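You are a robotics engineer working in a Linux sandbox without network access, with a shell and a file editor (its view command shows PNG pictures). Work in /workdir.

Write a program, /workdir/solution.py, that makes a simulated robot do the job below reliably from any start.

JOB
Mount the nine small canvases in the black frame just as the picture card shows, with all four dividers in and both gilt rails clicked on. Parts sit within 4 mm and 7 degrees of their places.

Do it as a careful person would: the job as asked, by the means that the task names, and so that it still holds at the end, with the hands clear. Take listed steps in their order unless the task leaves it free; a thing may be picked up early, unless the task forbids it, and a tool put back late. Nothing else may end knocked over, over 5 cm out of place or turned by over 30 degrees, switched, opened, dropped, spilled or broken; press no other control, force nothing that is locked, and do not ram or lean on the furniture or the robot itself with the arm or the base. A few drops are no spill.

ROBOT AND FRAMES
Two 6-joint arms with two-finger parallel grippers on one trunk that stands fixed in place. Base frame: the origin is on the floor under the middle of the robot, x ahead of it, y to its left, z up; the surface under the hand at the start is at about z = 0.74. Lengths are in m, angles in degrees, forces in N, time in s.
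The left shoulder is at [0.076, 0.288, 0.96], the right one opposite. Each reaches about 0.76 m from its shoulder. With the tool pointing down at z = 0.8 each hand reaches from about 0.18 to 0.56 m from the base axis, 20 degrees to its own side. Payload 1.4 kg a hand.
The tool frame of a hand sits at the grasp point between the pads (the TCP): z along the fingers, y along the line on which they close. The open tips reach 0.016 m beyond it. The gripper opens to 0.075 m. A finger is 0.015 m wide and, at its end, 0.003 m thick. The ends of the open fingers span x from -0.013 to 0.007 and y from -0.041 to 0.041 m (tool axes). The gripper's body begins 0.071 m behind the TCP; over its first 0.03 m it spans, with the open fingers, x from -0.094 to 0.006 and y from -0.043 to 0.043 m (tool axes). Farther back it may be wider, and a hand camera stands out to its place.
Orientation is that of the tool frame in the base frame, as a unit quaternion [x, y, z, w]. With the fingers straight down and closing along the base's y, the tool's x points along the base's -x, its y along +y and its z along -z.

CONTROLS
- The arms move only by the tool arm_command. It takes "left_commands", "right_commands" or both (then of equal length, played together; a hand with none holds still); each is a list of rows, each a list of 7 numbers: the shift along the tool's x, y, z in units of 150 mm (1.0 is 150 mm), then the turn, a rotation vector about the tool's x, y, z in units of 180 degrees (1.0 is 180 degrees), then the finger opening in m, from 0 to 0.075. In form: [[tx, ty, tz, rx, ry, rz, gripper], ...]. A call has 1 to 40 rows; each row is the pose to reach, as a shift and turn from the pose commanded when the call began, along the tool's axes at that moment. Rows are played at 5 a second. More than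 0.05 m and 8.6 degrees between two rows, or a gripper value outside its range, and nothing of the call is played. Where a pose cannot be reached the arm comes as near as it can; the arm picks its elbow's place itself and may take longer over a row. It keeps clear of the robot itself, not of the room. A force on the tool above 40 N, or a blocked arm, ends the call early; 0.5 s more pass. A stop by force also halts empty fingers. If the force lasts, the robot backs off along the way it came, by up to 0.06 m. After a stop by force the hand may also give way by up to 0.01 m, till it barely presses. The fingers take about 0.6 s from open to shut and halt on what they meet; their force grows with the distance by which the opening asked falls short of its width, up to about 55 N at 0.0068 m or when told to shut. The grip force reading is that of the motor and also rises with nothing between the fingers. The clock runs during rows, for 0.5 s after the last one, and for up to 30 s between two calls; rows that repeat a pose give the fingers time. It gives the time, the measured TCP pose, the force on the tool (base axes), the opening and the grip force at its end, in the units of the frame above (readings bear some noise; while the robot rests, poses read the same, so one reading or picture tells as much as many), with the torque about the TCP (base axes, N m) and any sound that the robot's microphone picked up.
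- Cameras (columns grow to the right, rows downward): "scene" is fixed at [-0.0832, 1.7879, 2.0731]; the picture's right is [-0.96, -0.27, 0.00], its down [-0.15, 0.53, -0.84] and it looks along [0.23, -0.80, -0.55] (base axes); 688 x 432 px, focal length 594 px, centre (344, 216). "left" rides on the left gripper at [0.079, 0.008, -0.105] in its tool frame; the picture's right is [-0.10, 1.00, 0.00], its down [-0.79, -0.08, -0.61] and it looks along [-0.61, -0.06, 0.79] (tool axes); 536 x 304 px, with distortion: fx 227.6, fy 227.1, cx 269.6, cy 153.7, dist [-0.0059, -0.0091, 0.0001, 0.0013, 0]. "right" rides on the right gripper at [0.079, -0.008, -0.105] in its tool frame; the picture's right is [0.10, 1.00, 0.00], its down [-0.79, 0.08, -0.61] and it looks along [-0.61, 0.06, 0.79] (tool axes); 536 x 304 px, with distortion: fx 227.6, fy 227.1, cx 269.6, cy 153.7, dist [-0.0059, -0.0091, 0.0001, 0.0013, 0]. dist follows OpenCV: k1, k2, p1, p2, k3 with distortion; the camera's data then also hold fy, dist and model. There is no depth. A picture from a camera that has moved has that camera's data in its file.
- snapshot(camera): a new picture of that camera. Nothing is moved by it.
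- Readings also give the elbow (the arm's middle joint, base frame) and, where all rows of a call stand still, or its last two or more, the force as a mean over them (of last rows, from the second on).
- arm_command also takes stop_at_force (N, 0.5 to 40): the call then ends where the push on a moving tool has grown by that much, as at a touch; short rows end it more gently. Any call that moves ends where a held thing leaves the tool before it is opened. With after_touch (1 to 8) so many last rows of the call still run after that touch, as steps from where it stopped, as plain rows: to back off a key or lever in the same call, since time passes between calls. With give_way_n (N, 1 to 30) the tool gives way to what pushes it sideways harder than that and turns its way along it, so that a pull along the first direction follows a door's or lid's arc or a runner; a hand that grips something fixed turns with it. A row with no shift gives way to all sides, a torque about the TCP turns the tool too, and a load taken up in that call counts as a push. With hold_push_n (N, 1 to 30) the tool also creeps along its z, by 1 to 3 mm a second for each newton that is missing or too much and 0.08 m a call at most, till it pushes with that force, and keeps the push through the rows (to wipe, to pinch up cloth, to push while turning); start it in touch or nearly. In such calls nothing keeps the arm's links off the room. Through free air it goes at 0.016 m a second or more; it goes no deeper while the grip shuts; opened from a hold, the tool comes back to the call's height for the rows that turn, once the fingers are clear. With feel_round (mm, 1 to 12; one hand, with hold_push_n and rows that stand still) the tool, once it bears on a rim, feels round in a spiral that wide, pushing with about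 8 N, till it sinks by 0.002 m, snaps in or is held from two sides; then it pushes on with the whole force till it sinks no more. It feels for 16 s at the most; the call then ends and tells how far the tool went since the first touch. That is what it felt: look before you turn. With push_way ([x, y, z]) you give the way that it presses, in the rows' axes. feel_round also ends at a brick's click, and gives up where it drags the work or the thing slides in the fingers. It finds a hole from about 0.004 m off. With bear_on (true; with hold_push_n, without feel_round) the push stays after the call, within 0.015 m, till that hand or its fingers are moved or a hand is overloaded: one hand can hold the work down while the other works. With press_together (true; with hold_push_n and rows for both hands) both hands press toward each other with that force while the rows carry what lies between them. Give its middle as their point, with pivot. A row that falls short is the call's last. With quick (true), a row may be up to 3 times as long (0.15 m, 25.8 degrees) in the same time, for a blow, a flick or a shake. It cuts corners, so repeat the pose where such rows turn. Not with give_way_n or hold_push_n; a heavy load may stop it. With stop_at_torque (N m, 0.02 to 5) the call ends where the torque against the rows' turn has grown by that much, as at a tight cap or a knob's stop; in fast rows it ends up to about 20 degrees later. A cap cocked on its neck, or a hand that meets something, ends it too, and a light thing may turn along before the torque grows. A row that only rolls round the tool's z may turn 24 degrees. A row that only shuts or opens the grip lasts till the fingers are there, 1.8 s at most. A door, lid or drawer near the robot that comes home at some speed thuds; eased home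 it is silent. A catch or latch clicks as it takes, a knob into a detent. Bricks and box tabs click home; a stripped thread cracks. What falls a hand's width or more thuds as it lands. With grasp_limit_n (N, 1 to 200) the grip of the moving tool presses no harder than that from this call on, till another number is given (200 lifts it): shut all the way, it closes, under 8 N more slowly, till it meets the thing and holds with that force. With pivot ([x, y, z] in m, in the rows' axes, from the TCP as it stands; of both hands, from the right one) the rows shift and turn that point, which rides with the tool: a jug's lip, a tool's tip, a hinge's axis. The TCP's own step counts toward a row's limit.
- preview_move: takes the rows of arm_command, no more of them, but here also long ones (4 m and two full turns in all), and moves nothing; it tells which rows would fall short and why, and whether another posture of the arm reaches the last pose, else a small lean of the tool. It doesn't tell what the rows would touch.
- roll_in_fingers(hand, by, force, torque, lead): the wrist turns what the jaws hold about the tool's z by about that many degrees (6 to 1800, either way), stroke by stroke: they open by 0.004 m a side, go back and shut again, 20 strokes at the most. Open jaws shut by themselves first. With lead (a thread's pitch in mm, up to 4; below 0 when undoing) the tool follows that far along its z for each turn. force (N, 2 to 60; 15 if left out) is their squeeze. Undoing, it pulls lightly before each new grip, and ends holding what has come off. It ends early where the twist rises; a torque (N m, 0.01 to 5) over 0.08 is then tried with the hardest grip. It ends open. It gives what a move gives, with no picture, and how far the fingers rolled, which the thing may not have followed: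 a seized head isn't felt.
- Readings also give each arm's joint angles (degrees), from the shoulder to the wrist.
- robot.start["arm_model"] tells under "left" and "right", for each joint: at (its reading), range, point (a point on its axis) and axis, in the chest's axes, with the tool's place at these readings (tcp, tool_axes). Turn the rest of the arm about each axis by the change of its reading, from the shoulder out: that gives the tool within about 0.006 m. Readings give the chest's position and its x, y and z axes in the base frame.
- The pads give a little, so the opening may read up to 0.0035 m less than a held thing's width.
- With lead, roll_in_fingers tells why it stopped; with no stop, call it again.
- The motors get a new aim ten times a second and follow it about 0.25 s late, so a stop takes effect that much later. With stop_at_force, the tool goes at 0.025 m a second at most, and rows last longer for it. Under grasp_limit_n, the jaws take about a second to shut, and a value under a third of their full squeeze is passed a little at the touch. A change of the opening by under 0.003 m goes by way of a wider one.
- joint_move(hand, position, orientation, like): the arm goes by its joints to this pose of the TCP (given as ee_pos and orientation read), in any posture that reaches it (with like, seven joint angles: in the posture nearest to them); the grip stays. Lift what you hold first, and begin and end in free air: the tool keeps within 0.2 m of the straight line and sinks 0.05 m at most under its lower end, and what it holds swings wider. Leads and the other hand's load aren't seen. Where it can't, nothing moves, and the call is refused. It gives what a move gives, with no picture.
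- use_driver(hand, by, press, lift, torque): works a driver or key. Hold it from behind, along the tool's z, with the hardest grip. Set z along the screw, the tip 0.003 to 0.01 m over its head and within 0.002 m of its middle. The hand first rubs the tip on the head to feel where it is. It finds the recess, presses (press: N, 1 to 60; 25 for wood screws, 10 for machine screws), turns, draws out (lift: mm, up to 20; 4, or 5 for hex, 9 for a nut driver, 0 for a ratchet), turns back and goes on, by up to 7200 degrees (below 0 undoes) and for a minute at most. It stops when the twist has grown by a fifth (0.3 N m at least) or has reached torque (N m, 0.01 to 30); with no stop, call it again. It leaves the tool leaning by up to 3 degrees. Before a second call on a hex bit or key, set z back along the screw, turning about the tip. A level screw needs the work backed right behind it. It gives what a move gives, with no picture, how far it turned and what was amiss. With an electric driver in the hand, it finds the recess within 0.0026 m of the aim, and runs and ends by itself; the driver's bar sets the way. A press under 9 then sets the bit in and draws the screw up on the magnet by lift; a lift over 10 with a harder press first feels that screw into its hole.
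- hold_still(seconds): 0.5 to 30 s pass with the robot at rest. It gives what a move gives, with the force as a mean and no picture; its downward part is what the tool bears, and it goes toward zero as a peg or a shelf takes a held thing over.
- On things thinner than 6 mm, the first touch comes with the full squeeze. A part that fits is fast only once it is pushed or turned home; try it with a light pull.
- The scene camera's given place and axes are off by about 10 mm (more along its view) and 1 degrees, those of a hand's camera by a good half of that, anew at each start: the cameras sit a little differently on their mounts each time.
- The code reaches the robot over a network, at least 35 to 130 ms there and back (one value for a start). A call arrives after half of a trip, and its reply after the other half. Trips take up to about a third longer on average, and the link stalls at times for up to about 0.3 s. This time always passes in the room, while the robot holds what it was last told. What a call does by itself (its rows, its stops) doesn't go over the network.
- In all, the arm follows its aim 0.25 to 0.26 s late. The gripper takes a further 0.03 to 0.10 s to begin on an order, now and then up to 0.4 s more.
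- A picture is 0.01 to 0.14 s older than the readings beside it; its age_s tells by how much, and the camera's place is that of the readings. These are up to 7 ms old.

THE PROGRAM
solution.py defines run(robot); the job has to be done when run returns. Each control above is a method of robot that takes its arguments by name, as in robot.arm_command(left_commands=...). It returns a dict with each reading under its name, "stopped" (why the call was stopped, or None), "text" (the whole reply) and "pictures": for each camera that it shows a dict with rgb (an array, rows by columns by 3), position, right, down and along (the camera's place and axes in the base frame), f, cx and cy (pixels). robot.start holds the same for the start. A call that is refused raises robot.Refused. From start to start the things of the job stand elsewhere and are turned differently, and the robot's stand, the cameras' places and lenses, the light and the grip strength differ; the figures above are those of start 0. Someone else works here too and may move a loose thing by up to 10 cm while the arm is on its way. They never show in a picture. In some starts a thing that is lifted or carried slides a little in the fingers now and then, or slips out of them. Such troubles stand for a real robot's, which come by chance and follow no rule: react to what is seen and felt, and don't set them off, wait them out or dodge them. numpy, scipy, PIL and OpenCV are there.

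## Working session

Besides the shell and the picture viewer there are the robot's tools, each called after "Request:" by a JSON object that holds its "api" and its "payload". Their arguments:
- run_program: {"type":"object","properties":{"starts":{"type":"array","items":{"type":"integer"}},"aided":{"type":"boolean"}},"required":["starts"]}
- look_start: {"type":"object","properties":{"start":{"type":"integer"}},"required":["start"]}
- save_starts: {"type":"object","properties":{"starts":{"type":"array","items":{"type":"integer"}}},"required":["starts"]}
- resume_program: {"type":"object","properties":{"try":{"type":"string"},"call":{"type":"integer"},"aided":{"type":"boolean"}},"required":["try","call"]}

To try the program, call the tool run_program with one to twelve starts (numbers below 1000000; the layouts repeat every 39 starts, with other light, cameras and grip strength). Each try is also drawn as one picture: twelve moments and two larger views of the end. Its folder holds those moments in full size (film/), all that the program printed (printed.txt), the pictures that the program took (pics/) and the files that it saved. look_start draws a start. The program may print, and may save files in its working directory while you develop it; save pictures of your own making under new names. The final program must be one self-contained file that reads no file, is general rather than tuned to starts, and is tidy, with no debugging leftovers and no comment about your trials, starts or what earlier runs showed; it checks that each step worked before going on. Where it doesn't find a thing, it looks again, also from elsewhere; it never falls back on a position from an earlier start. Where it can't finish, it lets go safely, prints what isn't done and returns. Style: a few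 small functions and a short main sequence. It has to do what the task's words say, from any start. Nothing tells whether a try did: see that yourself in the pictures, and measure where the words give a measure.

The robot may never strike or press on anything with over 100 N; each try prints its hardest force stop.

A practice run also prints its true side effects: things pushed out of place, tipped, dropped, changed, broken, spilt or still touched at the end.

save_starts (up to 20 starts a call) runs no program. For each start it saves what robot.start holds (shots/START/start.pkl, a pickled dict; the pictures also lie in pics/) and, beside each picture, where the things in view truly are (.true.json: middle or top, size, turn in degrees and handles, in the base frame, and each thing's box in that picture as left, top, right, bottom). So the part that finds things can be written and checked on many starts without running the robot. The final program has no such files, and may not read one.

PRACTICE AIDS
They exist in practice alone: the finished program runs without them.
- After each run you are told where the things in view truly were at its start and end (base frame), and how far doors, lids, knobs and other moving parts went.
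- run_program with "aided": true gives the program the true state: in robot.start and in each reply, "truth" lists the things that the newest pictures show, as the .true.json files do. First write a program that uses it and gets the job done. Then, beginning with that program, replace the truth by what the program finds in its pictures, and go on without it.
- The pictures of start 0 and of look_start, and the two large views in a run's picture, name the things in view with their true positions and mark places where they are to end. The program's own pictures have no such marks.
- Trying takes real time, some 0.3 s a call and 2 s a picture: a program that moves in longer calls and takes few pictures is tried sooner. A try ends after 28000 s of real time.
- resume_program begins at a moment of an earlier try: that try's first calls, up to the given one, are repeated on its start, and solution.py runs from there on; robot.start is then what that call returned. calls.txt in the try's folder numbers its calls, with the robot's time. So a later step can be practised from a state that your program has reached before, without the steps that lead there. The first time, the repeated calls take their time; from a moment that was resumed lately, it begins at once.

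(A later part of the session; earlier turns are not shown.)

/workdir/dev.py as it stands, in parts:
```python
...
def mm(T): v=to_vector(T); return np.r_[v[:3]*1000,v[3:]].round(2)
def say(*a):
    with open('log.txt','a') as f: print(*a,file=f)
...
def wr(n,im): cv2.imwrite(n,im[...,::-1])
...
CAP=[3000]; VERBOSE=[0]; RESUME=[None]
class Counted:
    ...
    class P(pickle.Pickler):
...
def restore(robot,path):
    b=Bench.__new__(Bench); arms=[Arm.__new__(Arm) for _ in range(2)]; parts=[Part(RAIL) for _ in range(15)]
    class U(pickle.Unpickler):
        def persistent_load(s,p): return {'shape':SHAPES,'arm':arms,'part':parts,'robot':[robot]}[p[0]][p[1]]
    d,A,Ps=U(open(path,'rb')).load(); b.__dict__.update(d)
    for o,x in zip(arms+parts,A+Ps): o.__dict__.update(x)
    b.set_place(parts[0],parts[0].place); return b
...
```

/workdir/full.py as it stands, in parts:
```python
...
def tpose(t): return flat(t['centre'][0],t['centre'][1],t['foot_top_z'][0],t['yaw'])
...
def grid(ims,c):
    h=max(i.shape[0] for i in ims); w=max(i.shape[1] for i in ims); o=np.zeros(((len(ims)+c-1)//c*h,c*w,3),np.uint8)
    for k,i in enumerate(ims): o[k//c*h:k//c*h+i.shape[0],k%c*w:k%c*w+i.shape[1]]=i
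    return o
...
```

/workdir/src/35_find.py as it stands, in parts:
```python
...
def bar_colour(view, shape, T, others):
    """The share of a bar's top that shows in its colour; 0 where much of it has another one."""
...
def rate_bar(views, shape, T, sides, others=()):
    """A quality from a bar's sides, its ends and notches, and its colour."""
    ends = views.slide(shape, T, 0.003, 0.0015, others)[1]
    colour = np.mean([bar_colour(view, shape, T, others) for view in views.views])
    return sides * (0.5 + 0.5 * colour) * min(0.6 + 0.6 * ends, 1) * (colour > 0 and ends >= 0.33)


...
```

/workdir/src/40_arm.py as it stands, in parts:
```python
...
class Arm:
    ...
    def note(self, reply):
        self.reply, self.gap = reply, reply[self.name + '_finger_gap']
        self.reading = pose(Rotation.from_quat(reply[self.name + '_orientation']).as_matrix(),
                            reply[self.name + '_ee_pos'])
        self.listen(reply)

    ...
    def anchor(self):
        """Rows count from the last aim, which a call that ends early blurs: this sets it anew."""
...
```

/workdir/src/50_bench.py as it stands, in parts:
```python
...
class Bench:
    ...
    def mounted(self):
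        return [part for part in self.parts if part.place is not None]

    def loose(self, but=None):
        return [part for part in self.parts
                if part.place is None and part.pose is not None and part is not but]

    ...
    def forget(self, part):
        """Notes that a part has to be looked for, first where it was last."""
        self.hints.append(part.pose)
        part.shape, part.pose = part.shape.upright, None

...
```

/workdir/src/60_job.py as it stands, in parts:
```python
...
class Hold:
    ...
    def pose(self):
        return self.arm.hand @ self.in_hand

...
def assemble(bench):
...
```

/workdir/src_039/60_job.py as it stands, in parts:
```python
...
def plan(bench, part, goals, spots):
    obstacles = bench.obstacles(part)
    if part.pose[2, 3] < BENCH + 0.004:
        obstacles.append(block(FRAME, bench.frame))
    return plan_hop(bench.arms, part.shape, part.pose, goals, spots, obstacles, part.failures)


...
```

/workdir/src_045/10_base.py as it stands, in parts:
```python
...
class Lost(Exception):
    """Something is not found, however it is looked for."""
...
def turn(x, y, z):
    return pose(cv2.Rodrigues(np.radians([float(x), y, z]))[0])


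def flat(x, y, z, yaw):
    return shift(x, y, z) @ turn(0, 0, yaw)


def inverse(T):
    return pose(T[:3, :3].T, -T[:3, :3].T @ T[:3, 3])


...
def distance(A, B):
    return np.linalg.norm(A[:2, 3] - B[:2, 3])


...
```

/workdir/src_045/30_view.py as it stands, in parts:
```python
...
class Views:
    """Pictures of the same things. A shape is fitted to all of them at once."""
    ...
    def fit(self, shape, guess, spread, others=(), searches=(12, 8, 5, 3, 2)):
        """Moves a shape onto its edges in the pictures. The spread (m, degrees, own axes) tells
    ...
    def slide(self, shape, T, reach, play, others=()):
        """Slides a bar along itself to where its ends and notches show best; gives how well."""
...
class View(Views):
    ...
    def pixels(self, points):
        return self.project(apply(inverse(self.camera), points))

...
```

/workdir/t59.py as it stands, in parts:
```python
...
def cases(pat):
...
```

```bash
cd /workdir; cat src/35_find.py | sed -n 60,260p; cat t59.py
```

```text
def shows_plate(view, frame):
    """Whether the title plate is where this pose of the frame has it."""
    line = np.linspace((-0.03, -0.111, 0.016), (0.03, -0.111, 0.016), 12)
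    plate, beside = (view.pixels(apply(frame, line + (x, 0, 0))) for x in (0, 0.07))
    tint = [sample(view.soft, pixels) @ [0.5, 0.5, -1] for pixels in (plate, beside)]
    return np.mean((tint[0] > tint[1] + 15) & view.shows(plate)) > 0.4


def find_frame(view, body, around, slack, last=None):
    """The frame's pose and how well it fits; slack is how far the camera's pose may be off.
    Its title plate tells its quarter turn, or else the pose that it last had."""
    tried, best, spread = [], (None, 0.0), slack * np.array([0.03, 0.03, 0.03, 8, 8, 8])
    for T in sweep(view, np.log(view.soft.max(2) + 15), flat(*around[:2], BENCH + 0.012, 0),
                   0.4, 0.004, range(0, 90, 4), dark_squares, (15, 15)):
        if len(tried) < 4 and best[1] < 0.6 and all(distance(T, other) > 0.03 for other in tried):
            tried.append(T)
            rough = [view.fit(body, levelled(T, BENCH), spread, (), searches)[0] for searches in
                     ((20, 20, 14, 14, 10, 6, 4), (10, 10, 8, 8, 6, 4), (6, 6, 6, 5, 5, 4))]
            for guess, yaw in itertools.product(rough, (0, 90, 180, 270)):
                seen, quality = view.fit(body, guess @ turn(0, 0, yaw), spread, (), (4, 3, 2))
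                upright = (shows_plate(view, seen) if last is None
                           else seen[:3, 0] @ last[:3, 0] > 0.7)
                if quality > best[1] and upright:
                    best = seen, quality
    return best


def support(view, T):
    """The height that a divider lies at: its wooden rest shows beside it."""
    lines = np.array([np.linspace((x, -0.045, 0), (x, 0.045, 0), 12) for x in (-0.022, 0.022)])
    colours = sample(view.soft, view.pixels(apply(levelled(T, BENCH + 0.004), lines)))
    wood = (colours[..., 0] - colours[..., 2] > 0.2 * colours[..., 0] + 3).mean(1)
    return BENCH + REST_HEIGHT * (wood.max() > 0.6)


def fit_bar(view, shape, guess, reach, others=()):
    """Fits a bar across, then along itself; gives its pose and the share of edges that agree."""
    T, _ = view.fit(shape, guess, (0.01, 0.001, 0.0005, 0.3, 0.3, 4), others, (12, 8, 5, 3))
    T, _ = view.slide(shape, T, reach, 0.0015 if shape.upright is SHORT else 0.0035, others)
    return view.fit(shape, T, (0.003, 0.003, 0.002, 0.3, 0.3, 1), others, (4, 3, 2))


def bar_colour(view, shape, T, others):
    """The share of a bar's top that shows in its colour; 0 where much of it has another one."""
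    top = apply(T, np.linspace((0, -0.094, shape.height), (0, 0.094, shape.height), 30))
    colours, shown = sample(view.sharp, view.pixels(top)), view.shows(view.pixels(top))
    if others:
        shown &= view.cast(others, apply(inverse(view.camera), top))[0] > 1.012
    tinted = colours @ [0.5, 0.5, -1] > 0.17 * colours.max(1)
    golden = tinted & (np.abs(colours[:, 1] / (colours[:, 0] + 1) - 0.88) < 0.2)
    right = shown & (golden if shape.upright is RAIL else ~tinted)
    if shape.upright is LONG:
        around, in_view = view.flattened(view.soft.min(2), T, 24, 0.01)
        right &= colours.min(1) > min(1.2 * np.percentile(around[in_view | ~in_view.any()], 60),
                                      0.9 * around.max())
    return right.mean() * (right.sum() >= max(15, 0.85 * shown.sum()))


def rate_bar(views, shape, T, sides, others=()):
    """A quality from a bar's sides, its ends and notches, and its colour."""
    ends = views.slide(shape, T, 0.003, 0.0015, others)[1]
    colour = np.mean([bar_colour(view, shape, T, others) for view in views.views])
    return sides * (0.5 + 0.5 * colour) * min(0.6 + 0.6 * ends, 1) * (colour > 0 and ends >= 0.33)


def divider_kind(view, T):
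    """Grey or white, from close by: only a grey one has its notches on top, as dark steps."""
    line = view.pixels(apply(T, np.linspace((0, -0.065, 0.01), (0, 0.065, 0.01), 261)))
    level, shown = np.log(sample(view.sharp.mean(2), line) + 10), view.shows(line)
    dips = (np.minimum(level[:-20], level[20:]) - level[10:-10])[shown[:-20] & shown[20:]]
    say('    dip %.2f shown %.2f' % (dips.max(initial=0), shown.mean()))  # DEV
    return SHORT if dips.max(initial=0) > 0.35 else LONG if shown.mean() > 0.8 else None


def find_lines(view, feature, around, inner, outer):
    """Poses along the longest ridges of a feature near a point. A ridge is high at the inner
    distance from its middle and low at the outer one, both in steps of 2 mm."""
    def ridges(top):
        middle = np.minimum(np.roll(top, inner, 1), np.roll(top, -inner, 1))
        ridge = middle - np.maximum(np.roll(top, outer, 1), np.roll(top, -outer, 1))
        return cv2.blur(np.nan_to_num(np.clip(ridge / 0.2, 0, 1), nan=0.1), (3, 96))

    lines = []
    for T in sweep(view, feature, flat(*around[:2], BENCH + 0.018, 0), 0.4, 0.002,
                   range(0, 180, 3), ridges, (61, 11)):
        if len(lines) < 8 and not any((abs(inverse(line) @ T)[:2, 3] < (0.02, 0.15)).all()
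                                      for line in lines):
            lines.append(T)
    return lines


def bar_lines(view, shape, around):
    """Poses along the golden or the bright stripes in a picture, where a bar's top may be."""
    if shape is RAIL:
        gold = view.sharp @ np.float32([-1.5, 3, -1.5]) / (view.sharp.mean(2) + 30)
        return find_lines(view, gold, around, 1, 10)
    return find_lines(view, np.log(view.sharp.min(2) + 15), around, 1, 6)


def shade_lines(view, around):
    """Poses beyond the dark lines in a picture: on the grey bench, only the shaded side of a
    grey divider stands out."""
    return [T @ shift(-0.009 * np.sign(apply(inverse(T), view.camera[:3, 3])[0]), 0, 0)
            for T in find_lines(view, -np.log(view.sharp.max(2) + 15), around, 0, 6)]


def find_bars(view, shapes, around):
    """Sightings of the dividers or of the rails that lie on the bench or the rest."""
    found, eye = [], view.camera[:3, 3]
    for T in bar_lines(view, shapes[0], around):
        z = BENCH if RAIL in shapes else support(view, T)
        for shape in shapes:
            guess = sighted(eye, T, z + shape.height) @ shift(0, 0, -shape.height)
            seen, sides = fit_bar(view, shape, guess, 0.06)
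            weight = 1.15 if z > BENCH else 1
            found.append(Sighting(weight * rate_bar(view, shape, seen, sides), shape, seen, eye))
    return found


def find_stray_bars(pair, bar, hint, others):
    """Sightings of a bar that may lie anyhow, from two pictures that also tell its height."""
    found, tried, around = [], [], hint[:3, 3]
    for view in pair.views:
        eye = view.camera[:3, 3]
        lines = bar_lines(view, bar, around) + (shade_lines(view, around) if bar is SHORT else [])
        lines += [levelled(hint, BENCH + 0.02) @ shift(x, 0, 0) for x in (-0.014, 0, 0.014)]
        for line, z in itertools.product(lines, (0.002, 0.016, 0.028)):
            guess = sighted(eye, line, BENCH + z + bar.height) @ shift(0, 0, -bar.height)
            T, sides = pair.fit(bar, guess, (0.01, 0.001, 0.008, 4, 0.3, 4), others, (10, 7, 5, 3))
            if sides < 0.3 or any(coincide(T, other, 0.003, 0.003) for other in tried):
                continue
            tried.append(T)
            for shape in (shape for shape in BARS if shape.upright is bar):
                seen = pair.slide(shape, T @ shift(0, 0, bar.height - shape.height), 0.08, 0.003,
                                  others)[0]
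                seen, sides = pair.fit(shape, seen, (0.004, 0.003, 0.004, 2, 3, 1), others,
                                       (5, 4, 3, 2))
                quality = rate_bar(pair, shape, seen, sides, others) - 0.05 * bool(shape.tipped)
                found.append(Sighting(quality, shape, seen, eye, measured=True))
    return found


def find_rest(views, sightings):
    """The pose of the rest with all four dividers on it, from sightings of some, and its fit."""
    fits, spread = [(None, 0.0)], (0.005, 0.02, 0.002, 0.5, 0.5, 3)
    for seen in [seen for seen in sightings if seen.shape in DIVIDERS][:4]:
        T = sighted(seen.eye, seen.pose, BENCH + REST_HEIGHT)
        T = T @ turn(0, 0, 180 * (T[1, 0] > 0))
        for guess in (T @ inverse(place) for _, place in ON_REST):
            points = apply(guess, FULL_REST.points)
            view = max(views, key=lambda view: view.shows(view.pixels(points)).mean()
                       + 0.5 * unit(view.camera[:3, 3] - guess[:3, 3])[2])
            fits.append(view.fit(FULL_REST, guess, spread, (), (12, 8, 8, 5, 3, 2)))
    return max(fits, key=lambda fit: fit[1])


def match_motif(view, shape, top, slack, scale=1.0):
    """How well a canvas's motif shows on a plane near its origin, and where."""
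    cells, pitch, motif = 23 + 2 * slack, 0.002 * scale, shape.motif[1:-1, 1:-1]
    patch, shown = view.flattened(view.sharp, top, 2 * cells, pitch / 2)
    patch = cv2.resize(patch, (cells, cells), interpolation=cv2.INTER_AREA)
    whole = np.full((23, 23), 1 / 23 ** 2, np.float32)
    score = (cv2.matchTemplate(patch, motif, cv2.TM_CCOEFF_NORMED)
             - 4 * (1 - cv2.matchTemplate(patch, motif, cv2.TM_CCORR_NORMED))
             - 3 * (1 - cv2.matchTemplate(np.float32(shown[::2, ::2]), whole, cv2.TM_CCORR)))
    row, column = np.unravel_index(score.argmax(), score.shape)
    return score[row, column], on_map(top, len(score), pitch, row, column)


def motif_turns(view, shape, T):
    """How well the motif shows on a canvas at a pose, and at its three quarter turns. Where
    sunlight lies on the canvas, the pose's own turn has the benefit of the doubt."""
    top = T @ shift(0, 0, shape.height)
    scores = [match_motif(view, shape, top @ turn(0, 0, 90 * k), 1)[0] for k in range(4)]
    sunlit = np.mean(view.flattened(view.picture['rgb'].max(2), top, 12, 0.004)[0] > 235) > 0.05
    return np.array([max(scores[0], 0.35) if sunlit else scores[0], *scores[1:]])


def find_canvas(view, shape, around, heights):
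    """Sightings of a canvas near a point; a patch with just its colour and size is a weak one."""
    plane, cells = flat(*around[:2], BENCH + 0.017, 0), 150
    top, shown = view.flattened(view.soft, plane, cells, 0.005)
    tint, wanted = top - top.mean(2, keepdims=True), shape.colours[0] - shape.colours[0].mean()
    vivid = np.ptp(top, axis=2) > 0.25 * top.max(2) + 5
    alike = np.float32((unit(tint) @ unit(wanted) > 0.93) & vivid & shown)
    share = cv2.blur(alike, (10, 10)) - 0.5 * cv2.blur(alike, (22, 22))
    found, eye, spread = [], view.camera[:3, 3], (0.005, 0.005, 0.002, 0.5, 0.5, 8)
    for likeness, row, column in peaks(share, (11, 11), 0.3, 4):
        patch = on_map(plane, cells, 0.005, row, column)
        found.append(Sighting(0.4 * likeness, shape, levelled(patch, BENCH), eye))
        for z in (BENCH, *heights(patch)):
            T = sighted(eye, patch, z + 0.017) @ shift(0, 0, 0.005)
            matches = [match_motif(view, shape, T @ turn(0, 0, yaw), 9) for yaw in range(0, 360, 8)]
            score, T = max(matches, key=lambda match: match[0])
            if score > 0.25:
                T, edges = view.fit(shape, T @ shift(0, 0, -shape.height), spread, (), (5, 3, 2))
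                motif = match_motif(view, shape, T @ shift(0, 0, shape.height), 1)[0]
                quality = max(min(edges + 0.2, motif) * (0.9 + 0.1 * edges),
                              0.6 * edges * (motif > 0.2))
                found.append(Sighting(quality * (1 - z + BENCH), shape, T, eye))
exec(open('dev.py').read())
import sys
say=lambda *a:0
NM={SHORT:'short divider',LONG:'long divider',RAIL:'gilt rail'}
def pairs(d):
    out=[]
    if os.path.exists(d+'/pairs.pkl'):
        with open(d+'/pairs.pkl','rb') as f:
            while True:
                try: out.append(pickle.load(f))
                except EOFError: break
    return out
def cases(pat):
    for d in sorted(sum([glob.glob('runs/'+a) for a in pat.split(',')],[])):
        V=views(d); log=open(d+'/log.txt').read(); P=pairs(d)
        for name,n,c in re.findall(r'DROP (\w+ \w+) .*\n\s+peek (\d+) \[(.*?)\]',log):
            n=int(n); c=np.array(c.split(),float)/1000; bar=SHAPES[name]
            p=next((p for p in P if n<p['n'][0]<n+8),None)
            if p is None: continue
            t=min((t for t in V[n]['truth'] if t['name']==NM[bar]),key=lambda t:np.linalg.norm(t['centre']-c))
            b=Bench.__new__(Bench); b.parts=[]; b.frame=p['frame']; b.left=type('A',(),dict(card=p['card'])); b.fixed=[]
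            for nm,po,pl in p['parts']: q=Part(SHAPES[nm]); q.pose,q.place=po,pl; b.parts.append(q)
            b.set_place(b.parts[0],b.parts[0].place)
            yield d,b,bar,t,p['T'],[mkview(V[k]) for k in p['n']]
if __name__=='__main__':
    ims=[]
    for d,b,bar,t,T,vs in cases(sys.argv[1]):
        c=np.array(t['centre'])
        others=[(b.body,b.frame)]+[(q.shape,q.pose) for q in b.loose() if distance(q.pose,T)<.2]
        t0=time.time(); f=sorted(find_stray_bars(Views(*vs),bar,T,others),key=lambda s:-s.quality)
        X=flat(0,0,0,t['yaw'])[:3,0]
        print(d[5:],bar.name,'true',(c*1000).round(),'tilt',t['tilt'],'sides',[float(round(unit(v.camera[:3,3]-c)@X,2)) for v in vs],'%.1fs'%(time.time()-t0))
        near=[s for s in f if abs(apply(inverse(s.pose),c)[0])<.008 and abs(s.pose[:3,0]@X)>.98][:1]
        for tag,s in [('best',s) for s in b.likely(f) if not b.is_known(s)][:1]+[('near',s) for s in near]: print('     ',tag,'%.2f'%s.quality,s.shape.tipped,(apply(inverse(s.pose),c)*1000-[0,0,500*s.shape.height]).round(),mm(s.pose).round(),b.is_known(s))
        for v in vs:
            im=v.picture['rgb'].copy(); cv2.circle(im,tuple(v.pixels(c).astype(int)),3,(255,0,0),1); ims.append(im)
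    wr('v/a.png',grid(ims[:16],4)); wr('v/b.png',grid(ims[16:32],4))
```

```bash
cd /workdir; for s in 31 20 33; do echo == $s; grep -n -E "CHECKPOINT|DROP|peek|PLAN|TROUBLE" runs/045_start$s/log.txt | tail -6 | cut -c1-170; done; ls runs/045_start31; sed -n 1,3p runs/045_start31/calls.txt; grep -n "" runs/045_start31/calls.txt | sed -n 100,135p | cut -c1-120
```

```text
== 31
37:CHECKPOINT 97 grey divider
38:191 PLAN grey divider 0.1 left side 90 lean 0 [468. 240. 751. -90.] [380.  41. 746. -88.] True 
45:DROP grey divider [453. 178. 794.  -0.   0. -89.]
46:    peek 47 [456. 151. 745.] [740. 750.] tilt 180 gap 0.0 [-0.4, 0.8, 0.6]
47:  TROUBLE dropped for practice
== 20
50:CHECKPOINT 106 tipped grey divider
51:193 PLAN tipped grey divider 0.0 left side -90 lean 0 [396.  11. 752.  88.] [308. 220. 740.  -1.] False askew
56:  TROUBLE the fingers missed the tipped grey divider
59:CHECKPOINT 122 tipped grey divider
60:230 PLAN tipped grey divider 0.3 left side -90 lean 8 [396.  10. 751.  89.] [308. 220. 740.  -0.] False askew
64:  TROUBLE the fingers missed the tipped grey divider
== 33
59:240 PLAN grey divider 0.0 left side -90 lean 0 [462. 419. 740.  74.] [394.  28. 746.  89.] True 
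84:CHECKPOINT 146 grey divider
85:294 PLAN grey divider 0.2 left side 90 lean 0 [435. 313. 752. -90.] [392. -35. 747. -91.] True 
92:DROP grey divider [450. 278. 796.   0.  -0. -90.]
93:    peek 60 [451. 305. 757.] [752. 762.] tilt 180 gap 0.0 [1.4, 0.8, 0.2]
94:  TROUBLE dropped for practice
calls.txt
film
film.png
log.txt
pairs.pkl
pics
printed.txt
solution.py
state_97.pkl
views.pkl
1 4.2 s arm_command
2 6.0 s arm_command
3 6.0 s snapshot
100:100 196.0 s arm_command
101:101 200.9 s arm_command
102:102 201.0 s snapshot
103:103 202.6 s arm_command
104:104 204.2 s arm_command
105:105 204.2 s snapshot
106:106 205.4 s arm_command
107:107 206.8 s arm_command
108:108 208.3 s arm_command
109:109 208.4 s snapshot
110:110 209.8 s arm_command
111:111 211.3 s arm_command
112:112 212.3 s arm_command
113:113 216.5 s arm_command
114:114 216.6 s snapshot
115:115 222.8 s arm_command
116:116 222.9 s snapshot
117:117 228.5 s arm_command
118:118 228.5 s snapshot
119:119 241.8 s arm_command
120:120 241.9 s snapshot
121:121 244.9 s arm_command
122:122 244.9 s snapshot
123:123 247.8 s arm_command
124:124 247.9 s snapshot
125:125 250.8 s arm_command
126:126 250.8 s snapshot
127:127 254.1 s arm_command
128:128 254.2 s snapshot
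129:129 256.9 s arm_command
130:130 256.9 s snapshot
131:131 260.8 s arm_command
132:132 265.8 s arm_command
133:133 265.8 s snapshot
134:134 268.7 s arm_command
135:135 268.7 s snapshot
```

```bash
cd /workdir; time python3 t59.py '045_*' 2>&1 | cut -c1-170
```

```text
045_start1 grey divider true [434.  22. 757.] tilt 0 sides [0.55, -0.5] 11.1s
      best 0.78 0 [-0. -1.  1.] [434.  22. 751.  -0.  -0. -92.] False
      near 0.78 0 [-0. -1.  1.] [434.  22. 751.  -0.  -0. -92.] False
045_start20 grey divider true [397.  16. 761.] tilt 180 sides [-0.57, 0.51] 5.3s
      best 0.92 180 [ 5. -1.  0.] [396.  11. 756.   0.  -0.  88.] False
      near 0.92 180 [ 5. -1.  0.] [396.  11. 756.   0.  -0.  88.] False
045_start24 grey divider true [439.  93. 761.] tilt 0 sides [0.32, -0.65] 6.4s
      best 0.87 0 [-1. -4.  2.] [435.  93. 754.  -1.   0.  97.] False
      near 0.87 0 [-1. -4.  2.] [435.  93. 754.  -1.   0.  97.] False
045_start24 grey divider true [489. 141. 745.] tilt 180 sides [-0.59, 0.52] 8.9s
      best 0.45 180 [-0. 61.  2.] [549. 129. 738.  -0.   0.  79.] False
      near 0.45 180 [-0. 61.  2.] [549. 129. 738.  -0.   0.  79.] False
045_start27 grey divider true [384. -10. 760.] tilt 39 sides [0.48, -0.64] 11.6s
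      best 0.59 0 [-3.  5.  6.] [389.  -6. 749.   3.   0.  92.] False
      near 0.59 0 [-3.  5.  6.] [389.  -6. 749.   3.   0.  92.] False
045_start27 grey divider true [504. 254. 757.] tilt 180 sides [-0.57, 0.56] 9.7s
      near 0.00 0 [  5. -15. -17.] [489. 250. 770.   0.   2.  88.] False
045_start31 grey divider true [456. 151. 745.] tilt 180 sides [-0.39, 0.62] 14.5s
      best 0.69 180 [-6. -2.  2.] [454. 157. 738.   1.  -1.  91.] False
      near 0.69 180 [-6. -2.  2.] [454. 157. 738.   1.  -1.  91.] False
045_start33 grey divider true [390.  33. 751.] tilt 0 sides [0.54, -0.54] 7.5s
      best 0.80 0 [ 5.  1. -1.] [391.  28. 747.  -0.   1.  89.] False
      near 0.80 0 [ 5.  1. -1.] [391.  28. 747.  -0.   1.  89.] False
045_start33 grey divider true [451. 305. 757.] tilt 180 sides [-0.63, 0.49] 13.2s
      best 0.71 180 [2. 1. 0.] [452. 303. 752.  -0.  -0.  88.] False
      near 0.71 180 [2. 1. 0.] [452. 303. 752.  -0.  -0.  88.] False
045_start37 grey divider true [388.  37. 745.] tilt 0 sides [0.5, -0.49] 15.1s
      best 0.83 0 [-7. -3. -0.] [385.  44. 740.   1.  -1.  91.] False
      near 0.83 0 [-7. -3. -0.] [385.  44. 740.   1.  -1.  91.] False
045_start37 grey divider true [476.  48. 745.] tilt 180 sides [-0.63, 0.33] 11.1s
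      best 0.35 180 [-8. 72. -1.] [548.  56. 742.   1.  -2.  90.] False
      near -0.05 90 [  7.  81. -19.] [557.  40. 757.   4.  -4.  90.] False
045_start5 grey divider true [370. -19. 756.] tilt 3 sides [0.52, -0.5] 5.7s
      best 0.90 0 [ 4. -1. -1.] [369. -23. 752.  -2.  -2.  89.] False
      near 0.90 0 [ 4. -1. -1.] [369. -23. 752.  -2.  -2.  89.] False
045_start5 grey divider true [412. 245. 757.] tilt 180 sides [-0.58, 0.48] 13.9s
      near 0.00 0 [ 0. -0.  3.] [412. 245. 749.   0.  -1. 100.] False
real	2m15.615s
user	2m16.411s
sys	0m0.688s
```

```bash
cd /workdir; cat > exp_res.py <<'EOF'
exec(open('/workdir/dev.py').read())
# practice only: goes on after a drop of an earlier try
_run0=_run
def run(robot):
    import traceback
    d='/workdir/runs/'+TRY; log=open(d+'/log.txt').read()
    k=[m for m in re.finditer(r'DROP (\w+ \w+) \[(.*?)\]',log)][WHICH]
    n=re.findall(r'CHECKPOINT (\d+)',log[:k.start()])[-1]; plan=np.array(re.findall(r'PLAN .*?\[(.*?)\]',log[:k.start()])[-1].split(),float)
    robot=Counted(robot,CALL); b=restore(robot,d+'/state_%s.pkl'%n); v=np.array(k[2].split(),float)
    part=min(b.loose(),key=lambda p:np.linalg.norm(p.pose[:2,3]*1000-plan[:2])); part.pose=flat(*v[:3]/1000,v[5]); b.current=part
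    for a in b.arms: a.note(robot.start); a.aim=a.reading; a.goal=a.hand; a.trim=np.zeros(6); a.opening=a.gap; a.load=np.zeros((0,3))
    b.busy=set(b.arms)
    for a in b.arms: a.anchor()
    b.forget(part); N=len(b.mounted())
    global next_part
    _np=next_part
    def next_part(bench):
        if len(bench.mounted())>N: raise Lost('in')
        return _np(bench)
    try: assemble(b)
    except Exception: say(traceback.format_exc()[-600:])
    say('END cpu %.0f calls %d'%(time.process_time(),robot.n))
CAP[0]=900
EOF
cp exp_res.py solution.py; echo "TRY,WHICH,CALL='045_start31',0,114" >> solution.py
```

```text
(no output)
```

Request:
{"api": "resume_program", "payload": {"try": "045_start31", "call": 114, "aided": true}}

```text
start 31: the program ran to its end; ended at 458 s after 85 calls; force stops 0; side effects: none; picture: runs/046_start31/film.png
truly, at the start (base frame, m): floater frame middle [0.484, 0.025, 0.751], turned -89.0 degrees; short divider middle [0.471, 0.326, 0.757], turned -90.0 degrees; long divider middle [0.471, 0.282, 0.757], turned -90.0 degrees; short divider middle [0.471, 0.238, 0.757], turned -90.0 degrees; long divider middle [0.472, 0.194, 0.757], turned -90.0 degrees; moon canvas middle [0.605, -0.191, 0.751], turned -1.0 degrees; cloud canvas middle [0.609, -0.44, 0.751], turned -150.0 degrees; bird canvas middle [0.468, -0.153, 0.751], turned 92.0 degrees; mountain canvas middle [0.619, -0.339, 0.751], turned 73.0 degrees; sun canvas middle [0.359, -0.157, 0.751], turned -132.0 degrees; barn canvas middle [0.329, -0.359, 0.751], turned -37.0 degrees; lake canvas middle [0.443, -0.317, 0.751], turned 168.0 degrees; tree canvas middle [0.533, -0.316, 0.751], turned 23.0 degrees; field canvas middle [0.346,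 -0.273, 0.751], turned 37.0 degrees; gilt rail middle [0.488, 0.37, 0.747], turned -90.0 degrees; gilt rail middle [0.484, 0.459, 0.747], turned 61.0 degrees
truly, at the end (base frame, m): floater frame middle [0.385, 0.009, 0.751], turned -88.0 degrees; short divider middle [0.469, 0.326, 0.757], turned -90.0 degrees; long divider middle [0.47, 0.282, 0.757], turned -90.0 degrees; short divider middle [0.385, 0.042, 0.751], turned 92.0 degrees; long divider middle [0.47, 0.194, 0.757], turned -90.0 degrees; moon canvas middle [0.605, -0.191, 0.751], turned -1.0 degrees; cloud canvas middle [0.609, -0.44, 0.751], turned -150.0 degrees; bird canvas middle [0.468, -0.153, 0.751], turned 92.0 degrees; mountain canvas middle [0.619, -0.339, 0.751], turned 73.0 degrees; sun canvas middle [0.359, -0.157, 0.751], turned -132.0 degrees; barn canvas middle [0.329, -0.359, 0.751], turned -37.0 degrees; lake canvas middle [0.443, -0.317, 0.751], turned 168.0 degrees; tree canvas middle [0.533, -0.316, 0.751], turned 23.0 degrees; field canvas middle [0.346, -0.273, 0.751], turned 37.0 degrees; gilt rail middle [0.488, 0.37, 0.747], turned -90.0 degrees; gilt rail middle [0.484, 0.459, 0.747], turned 61.0 degrees
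```

```bash
cd /workdir; grep -v "settle\|anchor" runs/046_start31/log.txt | cut -c1-220
```

```text
    frame 0.83 [ 0.33  2.03  0.3  -0.28 -0.18 -0.02]
  found grey divider [454.98 156.31 736.42  -0.27   0.49  90.64] 0.62 
CHECKPOINT 127 grey divider
256 PLAN grey divider 2.7 left side -90 lean 8 [455. 156. 736.  91.] [308. 260. 740.   2.] False 
    loose 0.75 [-3.22  0.03 -1.19 -0.   -0.08 -0.26] ends 0.50 T(-2 -1 5 tilt 180/0) n 5
    at 0.76 [-0.41  1.49 -2.7   0.03  0.07  0.2 ] T(-2 -0 6 tilt 180/0) n 6
    gap 12.5
    held 0.61 [-0.11 -0.55  0.02  0.    0.02  0.62] T(1 -2 5 tilt 178/1) n 7
   meeting 9.6 180 -90 [360.   -60.   890.   -28.71  49.73  55.15] [-30.84  31.76  99.02  34.14 -54.07  12.16] [ 19.48  12.45 117.76  21.77  21.88 -55.01]
    peek 8 [366. -53. 892.] [883. 901.] tilt 126 gap 50.2 [-0.4, -0.2, 0.7]
   taken 8.9
    held 0.86 [-1.23  0.28 -0.01  0.14 -0.02 -0.04] T(1 -1 1 tilt 125/36) n 9
   meeting 11.5 -90 0 [ 410.     60.    890.     56.82   32.8  -109.14] [ 55.99  15.45 132.19 -22.72   3.27  92.33] [-21.89  35.94  82.76  37.58 -35.18   7.18]
    peek 10 [408.  55. 887.] [878. 896.] tilt 36 gap 49.6 [1.6, -0.6, 1.2]
   taken 12.5
    slid 0.36 -4.3
    held 0.74 [-4.87 -0.28 -0.13 -0.05 -0.07 -0.32] T(5 -3 -3 tilt 36/35) n 11
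   set down [-1.3  -0.46  0.99 -0.04 -0.09  0.  ]
CHECKPOINT 161 grey divider
366 PLAN grey divider 0.1 left side 90 lean 0 [307. 260. 740. -13.] [382.  41. 746. -88.] True 
    loose 0.80 [ 1.46 -0.07 -1.91  0.01 -0.03  0.54] ends 0.82 T(4 -3 2 tilt 0/0) n 12
    dip 0.85 shown 1.00
    at 0.58 [ 1.16  0.31 -0.61 -0.31 -0.17 -0.  ] T(4 -4 2 tilt 0/0) n 13
    gap 12.5
    held 0.66 [-0.01 -0.04  0.11 -0.   -0.06  0.67] T(-4 -4 2 tilt 0/0) n 14
    frame 0.91 [ 0.33 -1.05 -0.33  0.41 -0.05  0.07]
    held 0.76 [ 0.08 -0.05  0.03 -0.01 -0.04 -0.06] T(2 -2 1 tilt 0/0) n 15
   line up 0 [ 2.04  0.16 31.06 -0.16 10.09  0.49]
    frame 0.86 [-0.6   0.7   0.14 -0.04 -0.12  0.18]
    held 0.78 [ 0.01  0.   -0.05  0.03  0.01 -0.08] T(2 -2 1 tilt 10/10) n 16
   line up 1 [ 0.36 -1.81 -0.36 -0.18  0.15 -0.16]
    frame 0.86 [ 0.39 -0.09  0.22  0.08 -0.04  0.  ]
    held 0.87 [ 0.02 -0.29 -0.01 -0.01 -0.02 -0.19] T(2 -1 1 tilt 10/11) n 17
   line up 2 [ 1.53  1.36  1.33 -0.02 -0.17 -0.35]
    frame 0.85 [ 0.07 -0.26 -0.1   0.01  0.04 -0.12]
    held 0.76 [-0.01  0.17 -0.04  0.03  0.02  0.07] T(2 -2 0 tilt 10/10) n 18
   line up 3 [-1.8  -1.54 -1.49 -0.2   0.17  0.31]
    frame 0.76 [-2.95 -0.94 -0.13 -0.21  0.02 -0.34]
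   stroke 0 [ 1.3  -0.43 -0.46 -0.87 -0.21  0.03] [] TRUE(0 1 z 0..1 yaw 1) n 19
    frame 0.93 [-0.35  1.64 -0.17  0.28  0.16 -0.21]
    frame 0.91 [-0.94  1.08  0.21 -0.01  0.11  0.3 ]
   sits grey divider [0.96 0.94] [1. 0. 0. 0.] apart 1.25 off [-0.1  0.3 -0.   0.2  0.5 -0.2] TRUE(0 1 z 0..0 yaw 0) n 21
Traceback (most recent call last):
  File "solution.py", line 20, in run
    try: assemble(b)
         ~~~~~~~~^^^
  File "/workdir/src/60_job.py", line 609, in assemble
    next_step(bench)
    ~~~~~~~~~^^^^^^^
  File "/workdir/src/60_job.py", line 580, in next_step
    part, way, blocking = next_part(bench), None, []
                          ~~~~~~~~~^^^^^^^
  File "solution.py", line 18, in next_part
    if len(bench.mounted())>N: raise Lost('in')
                               ^^^^^^^^^^^^^^^^
<run_path>.Lost: in

END cpu 36 calls 199
```

View /workdir/runs/046_start31/film.png

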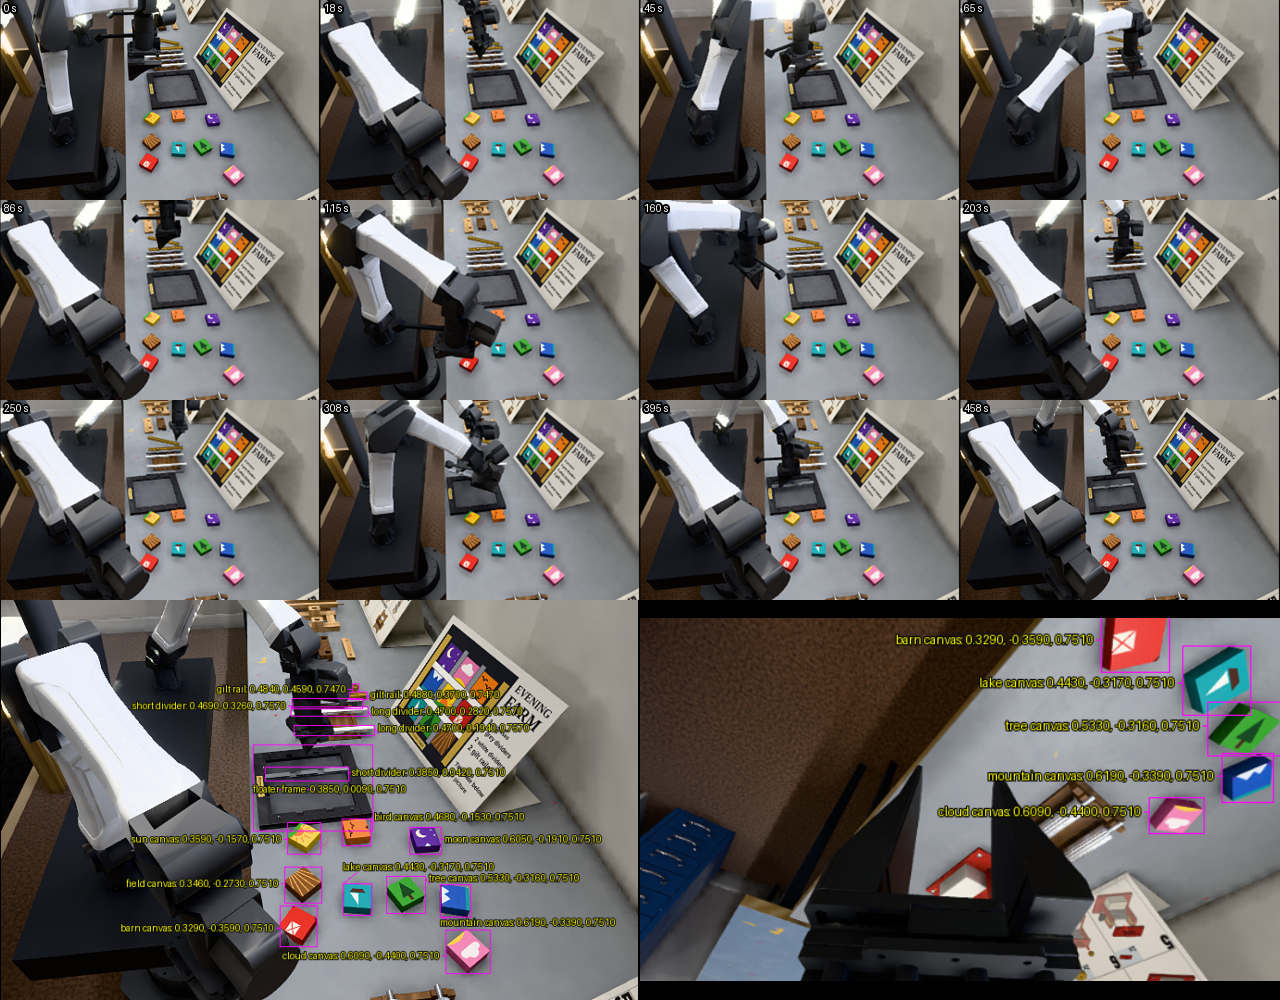

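```bash
cd /workdir; cat > t61.py <<'EOF'
import t59
from t59 import *
ims=[]
for d,b,bar,t,T,vs in cases('045_start24,045_start27,045_start37,045_start5'):
    if t['tilt']<170: continue
    c=np.array(t['centre']); s=[x for x in BARS if x.upright is bar and x.tipped==180][0]; P=tpose(t)
    others=[(b.body,b.frame)]+[(q.shape,q.pose) for q in b.loose() if distance(q.pose,T)<.2]
    pair=Views(*vs)
    for yaw in (0,90):
        Q=P@turn(0,0,yaw); seen,sides=pair.fit(s,Q,(0.004, 0.003, 0.004, 2, 3, 1),others,(8,5,4,3,2))
        print(d,yaw,mm(inverse(Q)@seen),'sides %.2f'%sides,'ends %.2f'%pair.slide(s,seen,.003,.0015,others)[1],[round(bar_colour(v,s,seen,others),2) for v in vs],'rate %.2f'%rate_bar(pair,s,seen,sides,others),'hint',mm(T).round())
    for v in vs:
        im=v.picture['rgb'].copy(); cv2.circle(im,tuple(v.pixels(c).astype(int)),3,(255,0,0),1); ims.append(im)
wr('v/a.png',grid(ims,2))
EOF
python3 t61.py; sed -n 1,205p src/30_view.py | grep -n "def slide" ; sed -n '/^class Views/,/^class View(/p' src/30_view.py
```

```text
runs/045_start24 0 [ 0.22  4.06 -1.89 -0.12 -0.12  0.78] sides 0.88 ends 0.26 [np.float64(1.0), np.float64(1.0)] rate 0.00 hint [484. 122. 795.   0.  -1. -85.]
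runs/045_start24 90 [-2.08 -0.01  0.19  0.38  0.29  0.25] sides 0.06 ends 0.15 [np.float64(0.0), np.float64(0.0)] rate 0.00 hint [484. 122. 795.   0.  -1. -85.]
runs/045_start27 0 [ 5.94 -1.15  3.64 -0.52  1.05  0.71] sides 0.47 ends 0.13 [np.float64(1.0), np.float64(1.0)] rate 0.00 hint [501. 239. 796.   0.  -0. -90.]
runs/045_start27 90 [-0.4   0.    0.21 -0.08  0.05 -0.15] sides 0.02 ends 0.15 [np.float64(0.0), np.float64(0.0)] rate 0.00 hint [501. 239. 796.   0.  -0. -90.]
runs/045_start37 0 [ 8.5   0.83  1.32 -0.34 -2.91 -0.44] sides 0.78 ends 0.30 [np.float64(0.9), np.float64(0.7)] rate 0.00 hint [478.  19. 794.  -0.  -0. -89.]
runs/045_start37 90 [ 1.16  0.18 -0.14  0.38  0.09  0.06] sides 0.06 ends 0.16 [np.float64(0.0), np.float64(0.5)] rate 0.00 hint [478.  19. 794.  -0.  -0. -89.]
runs/045_start5 0 [ 0.01 -0.29 -2.92 -0.22 -0.65 -0.47] sides 0.90 ends 0.21 [np.float64(1.0), np.float64(1.0)] rate 0.00 hint [418. 220. 793.  -0.   0. -84.]
runs/045_start5 90 [-0.85 -0.    0.77  0.24 -0.01  0.26] sides 0.01 ends -0.06 [np.float64(0.0), np.float64(0.0)] rate 0.00 hint [418. 220. 793.  -0.   0. -84.]
77:    def slide(self, shape, T, reach, play, others=()):
class Views:
    """Pictures of the same things. A shape is fitted to all of them at once."""

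    def __init__(self, *views):
        self.views = views

    def fit(self, shape, guess, spread, others=(), searches=(12, 8, 5, 3, 2)):
        """Moves a shape onto its edges in the pictures. The spread (m, degrees, own axes) tells
        how far the guess may be off. Gives the pose and the share of edge points that agree;
        those that sunlight burns out count half."""
        T, swell, most_swell = guess, 0.0, 0.05 if shape in BARS else 1e-5
        prior = np.diag(np.r_[spread[:3], np.radians(spread[3:]), most_swell] ** -2.0)
        for search in searches:
            matches = [view.matches(shape, T, others, search) for view in self.views]
            if not all(matches):
                return T, 0.0
            for round_ in range(5):
                error, jacobian, trust, burnt = map(np.concatenate, zip(*(
                    view.misses(T, swell, *match) for view, match in zip(self.views, matches))))
                scale = max(search / (2 + round_), 0.5)
                weighted = jacobian.T * trust / (1 + (error / scale) ** 2) ** 2 / scale ** 2
                back = to_vector(inverse(T) @ guess)
                step = np.linalg.solve(weighted @ jacobian + prior, weighted @ error
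                                       + prior @ np.r_[back[:3], np.radians(back[3:]), -swell])
                T, swell = T @ from_vector(np.r_[step[:3], np.degrees(step[3:6])]), swell + step[6]
        return T, float(np.where(burnt, 0.5, trust * (np.abs(error) < 1)).mean())

    def seek(self, shape, guess, spread, others, nudges, enough):
        """Fits a shape from a guess and, where that is not good enough, from nudged guesses."""
        fits = [self.fit(shape, guess, spread, others)]
        if fits[0][1] < enough:
            fits += [self.fit(shape, guess @ nudge, spread, others) for nudge in nudges]
        best = max(fits, key=lambda fit: fit[1])
        return best if best[1] > fits[0][1] + 0.15 else fits[0]

    def slide(self, shape, T, reach, play, others=()):
        """Slides a bar along itself to where its ends and notches show best; gives how well."""
        offsets = np.arange(-reach, reach + 1e-6, 0.0007)
        scores = [score for view in self.views for score in view.steps(shape, T, offsets, others)]
        scores = np.array(scores or [0 * offsets])
        nearby = cv2.dilate(scores, np.ones((1, 2 * int(play / 0.0007) + 1)))
        total = (0.9 * nearby + 0.1 * scores).mean(0)
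        best = np.argmax(total - 0.05 * (offsets / reach) ** 2)
        return T @ shift(0, offsets[best], 0), total[best]


class View(Views):
```

View /workdir/v/a.png

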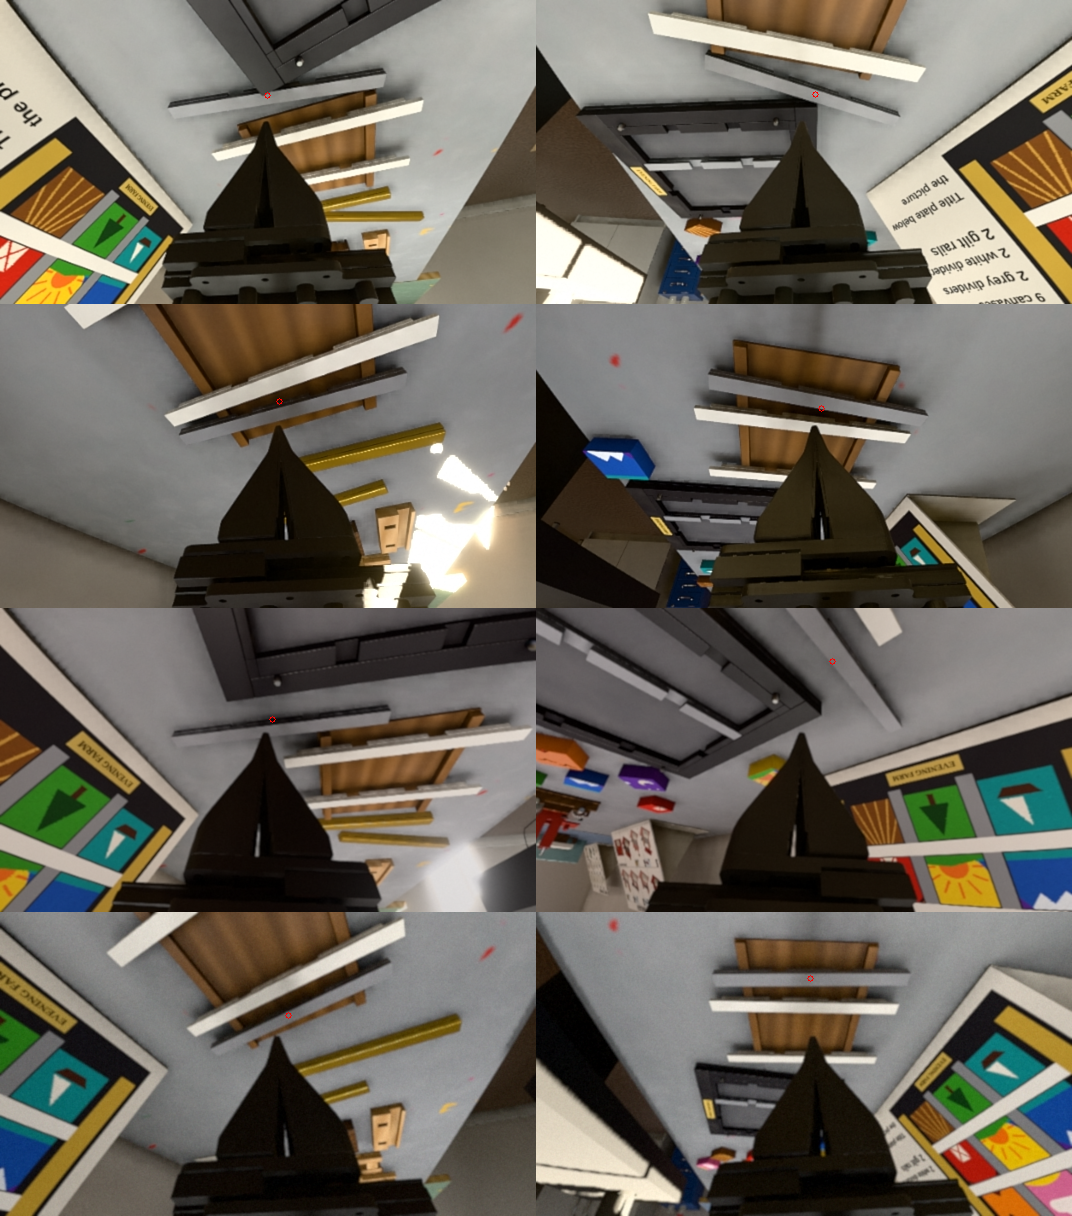

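```bash
cd /workdir; sed -n '/^class View(/,$p' src/30_view.py
```

```text
class View(Views):
    """A hand camera's picture, with the camera's pose in the base frame."""

    def __init__(self, picture, hand, mount, gap):
        super().__init__(self)
        self.picture, self.hand, self.camera = picture, hand, hand @ mount
        self.rgb = balanced(picture['rgb'].astype(np.float32))
        self.sharp, self.soft = (cv2.GaussianBlur(self.rgb, (0, 0), s) for s in (0.7, 1.3))
        level = cv2.blur(picture['rgb'], (3, 3)).min(2)
        glaring = np.uint8(level > max(215, level.max() - 25.0))
        self.burnt = cv2.erode(glaring, np.ones((5, 5), np.uint8))
        hidden = np.zeros(self.rgb.shape[:2], np.uint8)
        hidden[228:, 60:-60] = 1
        for side in (1, -1):
            finger = (np.r_[FINGER_OUTLINE, FINGER_ROOT] + [0, gap / 2, 0]) * [1, side, 1]
            hull = cv2.convexHull(np.int32(self.pixels(apply(hand, finger))))
            cv2.fillConvexPoly(hidden, hull, 1)
        self.clear = 1 - cv2.dilate(hidden, np.ones((9, 9), np.uint8))
        self.clear[:3], self.clear[-3:], self.clear[:, :3], self.clear[:, -3:] = 0, 0, 0, 0

    def project(self, points):
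        """Pixels of points in the camera's own frame; those behind it land far outside."""
        lens = self.picture
        k1, k2, p1, p2 = lens['dist'][:4]
        ahead, depth = points[..., 2] > 0.02, np.maximum(points[..., 2], 0.02)
        x, y = (np.where(ahead, points[..., k] / depth, 9) for k in (0, 1))
        r2 = np.minimum(x * x + y * y, 3)
        k = 1 + k1 * r2 + k2 * r2 * r2
        column = (x * k + 2 * p1 * x * y + p2 * (r2 + 2 * x * x)) * lens['f'] + lens['cx']
        row = (y * k + 2 * p2 * x * y + p1 * (r2 + 2 * y * y)) * lens['fy'] + lens['cy']
        return np.stack([column, row], -1)

    def pixels(self, points):
        return self.project(apply(inverse(self.camera), points))

    def shows(self, pixels):
        return sample(self.clear, pixels) > 0

    def flattened(self, image, plane, cells, pitch):
        """The image as it lies on a plane, seen from above, and where that is in view."""
        steps = (np.arange(cells) - (cells - 1) / 2) * pitch
        x, y = np.meshgrid(steps, -steps)
        pixels = self.pixels(apply(plane, np.stack([x, y, 0 * x], -1)))
        return sample(image, pixels), self.shows(pixels)

    def on_bench(self, column, row):
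        """The point of the bench that is seen at a pixel."""
        lens, eye = self.picture, self.camera[:3, 3]
        ray = self.camera[:3, :3] @ [(column - lens['cx']) / lens['f'],
                                     (row - lens['cy']) / lens['fy'], 1]
        return eye + ray * (BENCH - eye[2]) / min(ray[2], -1e-3)

    def cast(self, scene, rays):
        """Depth and colour that the bodies of a scene, (shape, pose), give along camera rays."""
        first, T = scene[0]
        ground = first.ground.clip(115) if T[2, 3] < BENCH + 0.005 else first.ground
        depth, colour = np.full(len(rays), np.inf), np.tile(ground, (len(rays), 1))
        for shape, T in scene:
            camera = inverse(T) @ self.camera
            reach, surface = shape.hit(camera[:3, 3], rays @ camera[:3, :3].T)
            nearer = reach < depth
            depth[nearer], colour[nearer] = reach[nearer], surface[nearer]
        return depth, colour

    def edges(self, shape, T, others):
        """The edge points that should show: points, their normals in the picture, the step."""
        scene, local = [(shape, T), *others], inverse(self.camera) @ T
        points = apply(local, shape.points)
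        keep = np.flatnonzero(self.shows(self.project(points)))
        keep = keep[self.cast(scene, points[keep])[0] > 0.998]
        points = points[keep]
        along = unit(self.project(points + 1e-4 * shape.tangents[keep] @ local[:3, :3].T)
                     - self.project(points))
        normals = along[:, ::-1] * [1, -1]
        pixel = np.c_[normals, np.zeros(len(keep))] / self.picture['f']
        rays = np.concatenate([points / points[:, 2:] + s * pixel for s in (-2, -0.3, 0.3, 2)])
        a, b, c, d = self.cast(scene, rays)[1].reshape(4, -1, 3)
        step = np.linalg.norm(c - b, axis=1)
        clean = (step > 20) & (np.linalg.norm([a - b, d - c], axis=2).max(0) < 0.35 * step)
        return shape.points[keep[clean]], normals[clean], (c - b)[clean]

    def matches(self, shape, T, others, search):
        """A shape's edge points and their normals, where they are found and how surely, and
        whether sunlight burns them out; None if too few should show."""
        points, normals, contrast = self.edges(shape, T, others)
        if len(points) < 12:
            return None
        pixels = self.pixels(apply(T, points))
        offsets, strength = find_edges(self.sharp if search < 8 else self.soft,
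                                       pixels, normals, contrast, search)
        return (points, normals, pixels + offsets[:, None] * normals,
                np.minimum(strength / 25, 1) ** 2, sample(self.burnt, pixels).ravel())

    def misses(self, T, swell, points, normals, found, *weights):
        """How far edge points are from their matches, and how that changes with pose and width."""
        local = inverse(self.camera) @ T
        seen = apply(local, points * [1 + swell, 1, 1])
        error = np.sum((found - self.project(seen)) * normals, 1)
        pull = np.c_[normals, -np.sum(normals * seen[:, :2], 1) / seen[:, 2]]
        pull = self.picture['f'] * pull / seen[:, 2:] @ local[:3, :3]
        return error, np.c_[pull, np.cross(points, pull), pull[:, 0] * points[:, 0]], *weights

    def steps(self, shape, T, offsets, others):
        """For each end and notch of a bar, how well it shows at each offset along the bar."""
        marks = shape.points[(shape.tangents[:, 0] == 1) & (np.abs(shape.points[:, 0]) < 0.0045)
                             & (shape.points[:, 2] > 0.004)].round(5)
        scene, local = [(shape, T), *others], inverse(self.camera) @ T
        for mark in np.unique(marks[:, 1:], axis=0):
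            line = marks[(marks[:, 1:] == mark).all(1)]
            middle, along = apply(local, line.mean(0)), local[:3, 1] * 0.0004
            depth, colour = self.cast(scene, np.array([middle, middle - along, middle + along]))
            if depth[0] < 0.997 or np.linalg.norm(colour[2] - colour[1]) < 20:
                continue
            pixels = self.pixels(apply(T, line + offsets[:, None, None] * [0, 1, 0]))
            across = unit(pixels[-1] - pixels[0])
            before, after = (sample(self.sharp, pixels + s * across) for s in (-1, 1))
            step = (after - before) @ unit(colour[2] - colour[1]) / ((after + before).mean(2) + 40)
            yield np.where(self.shows(pixels).all(1), np.tanh(np.median(step, 1) / 0.2), 0.15)
```

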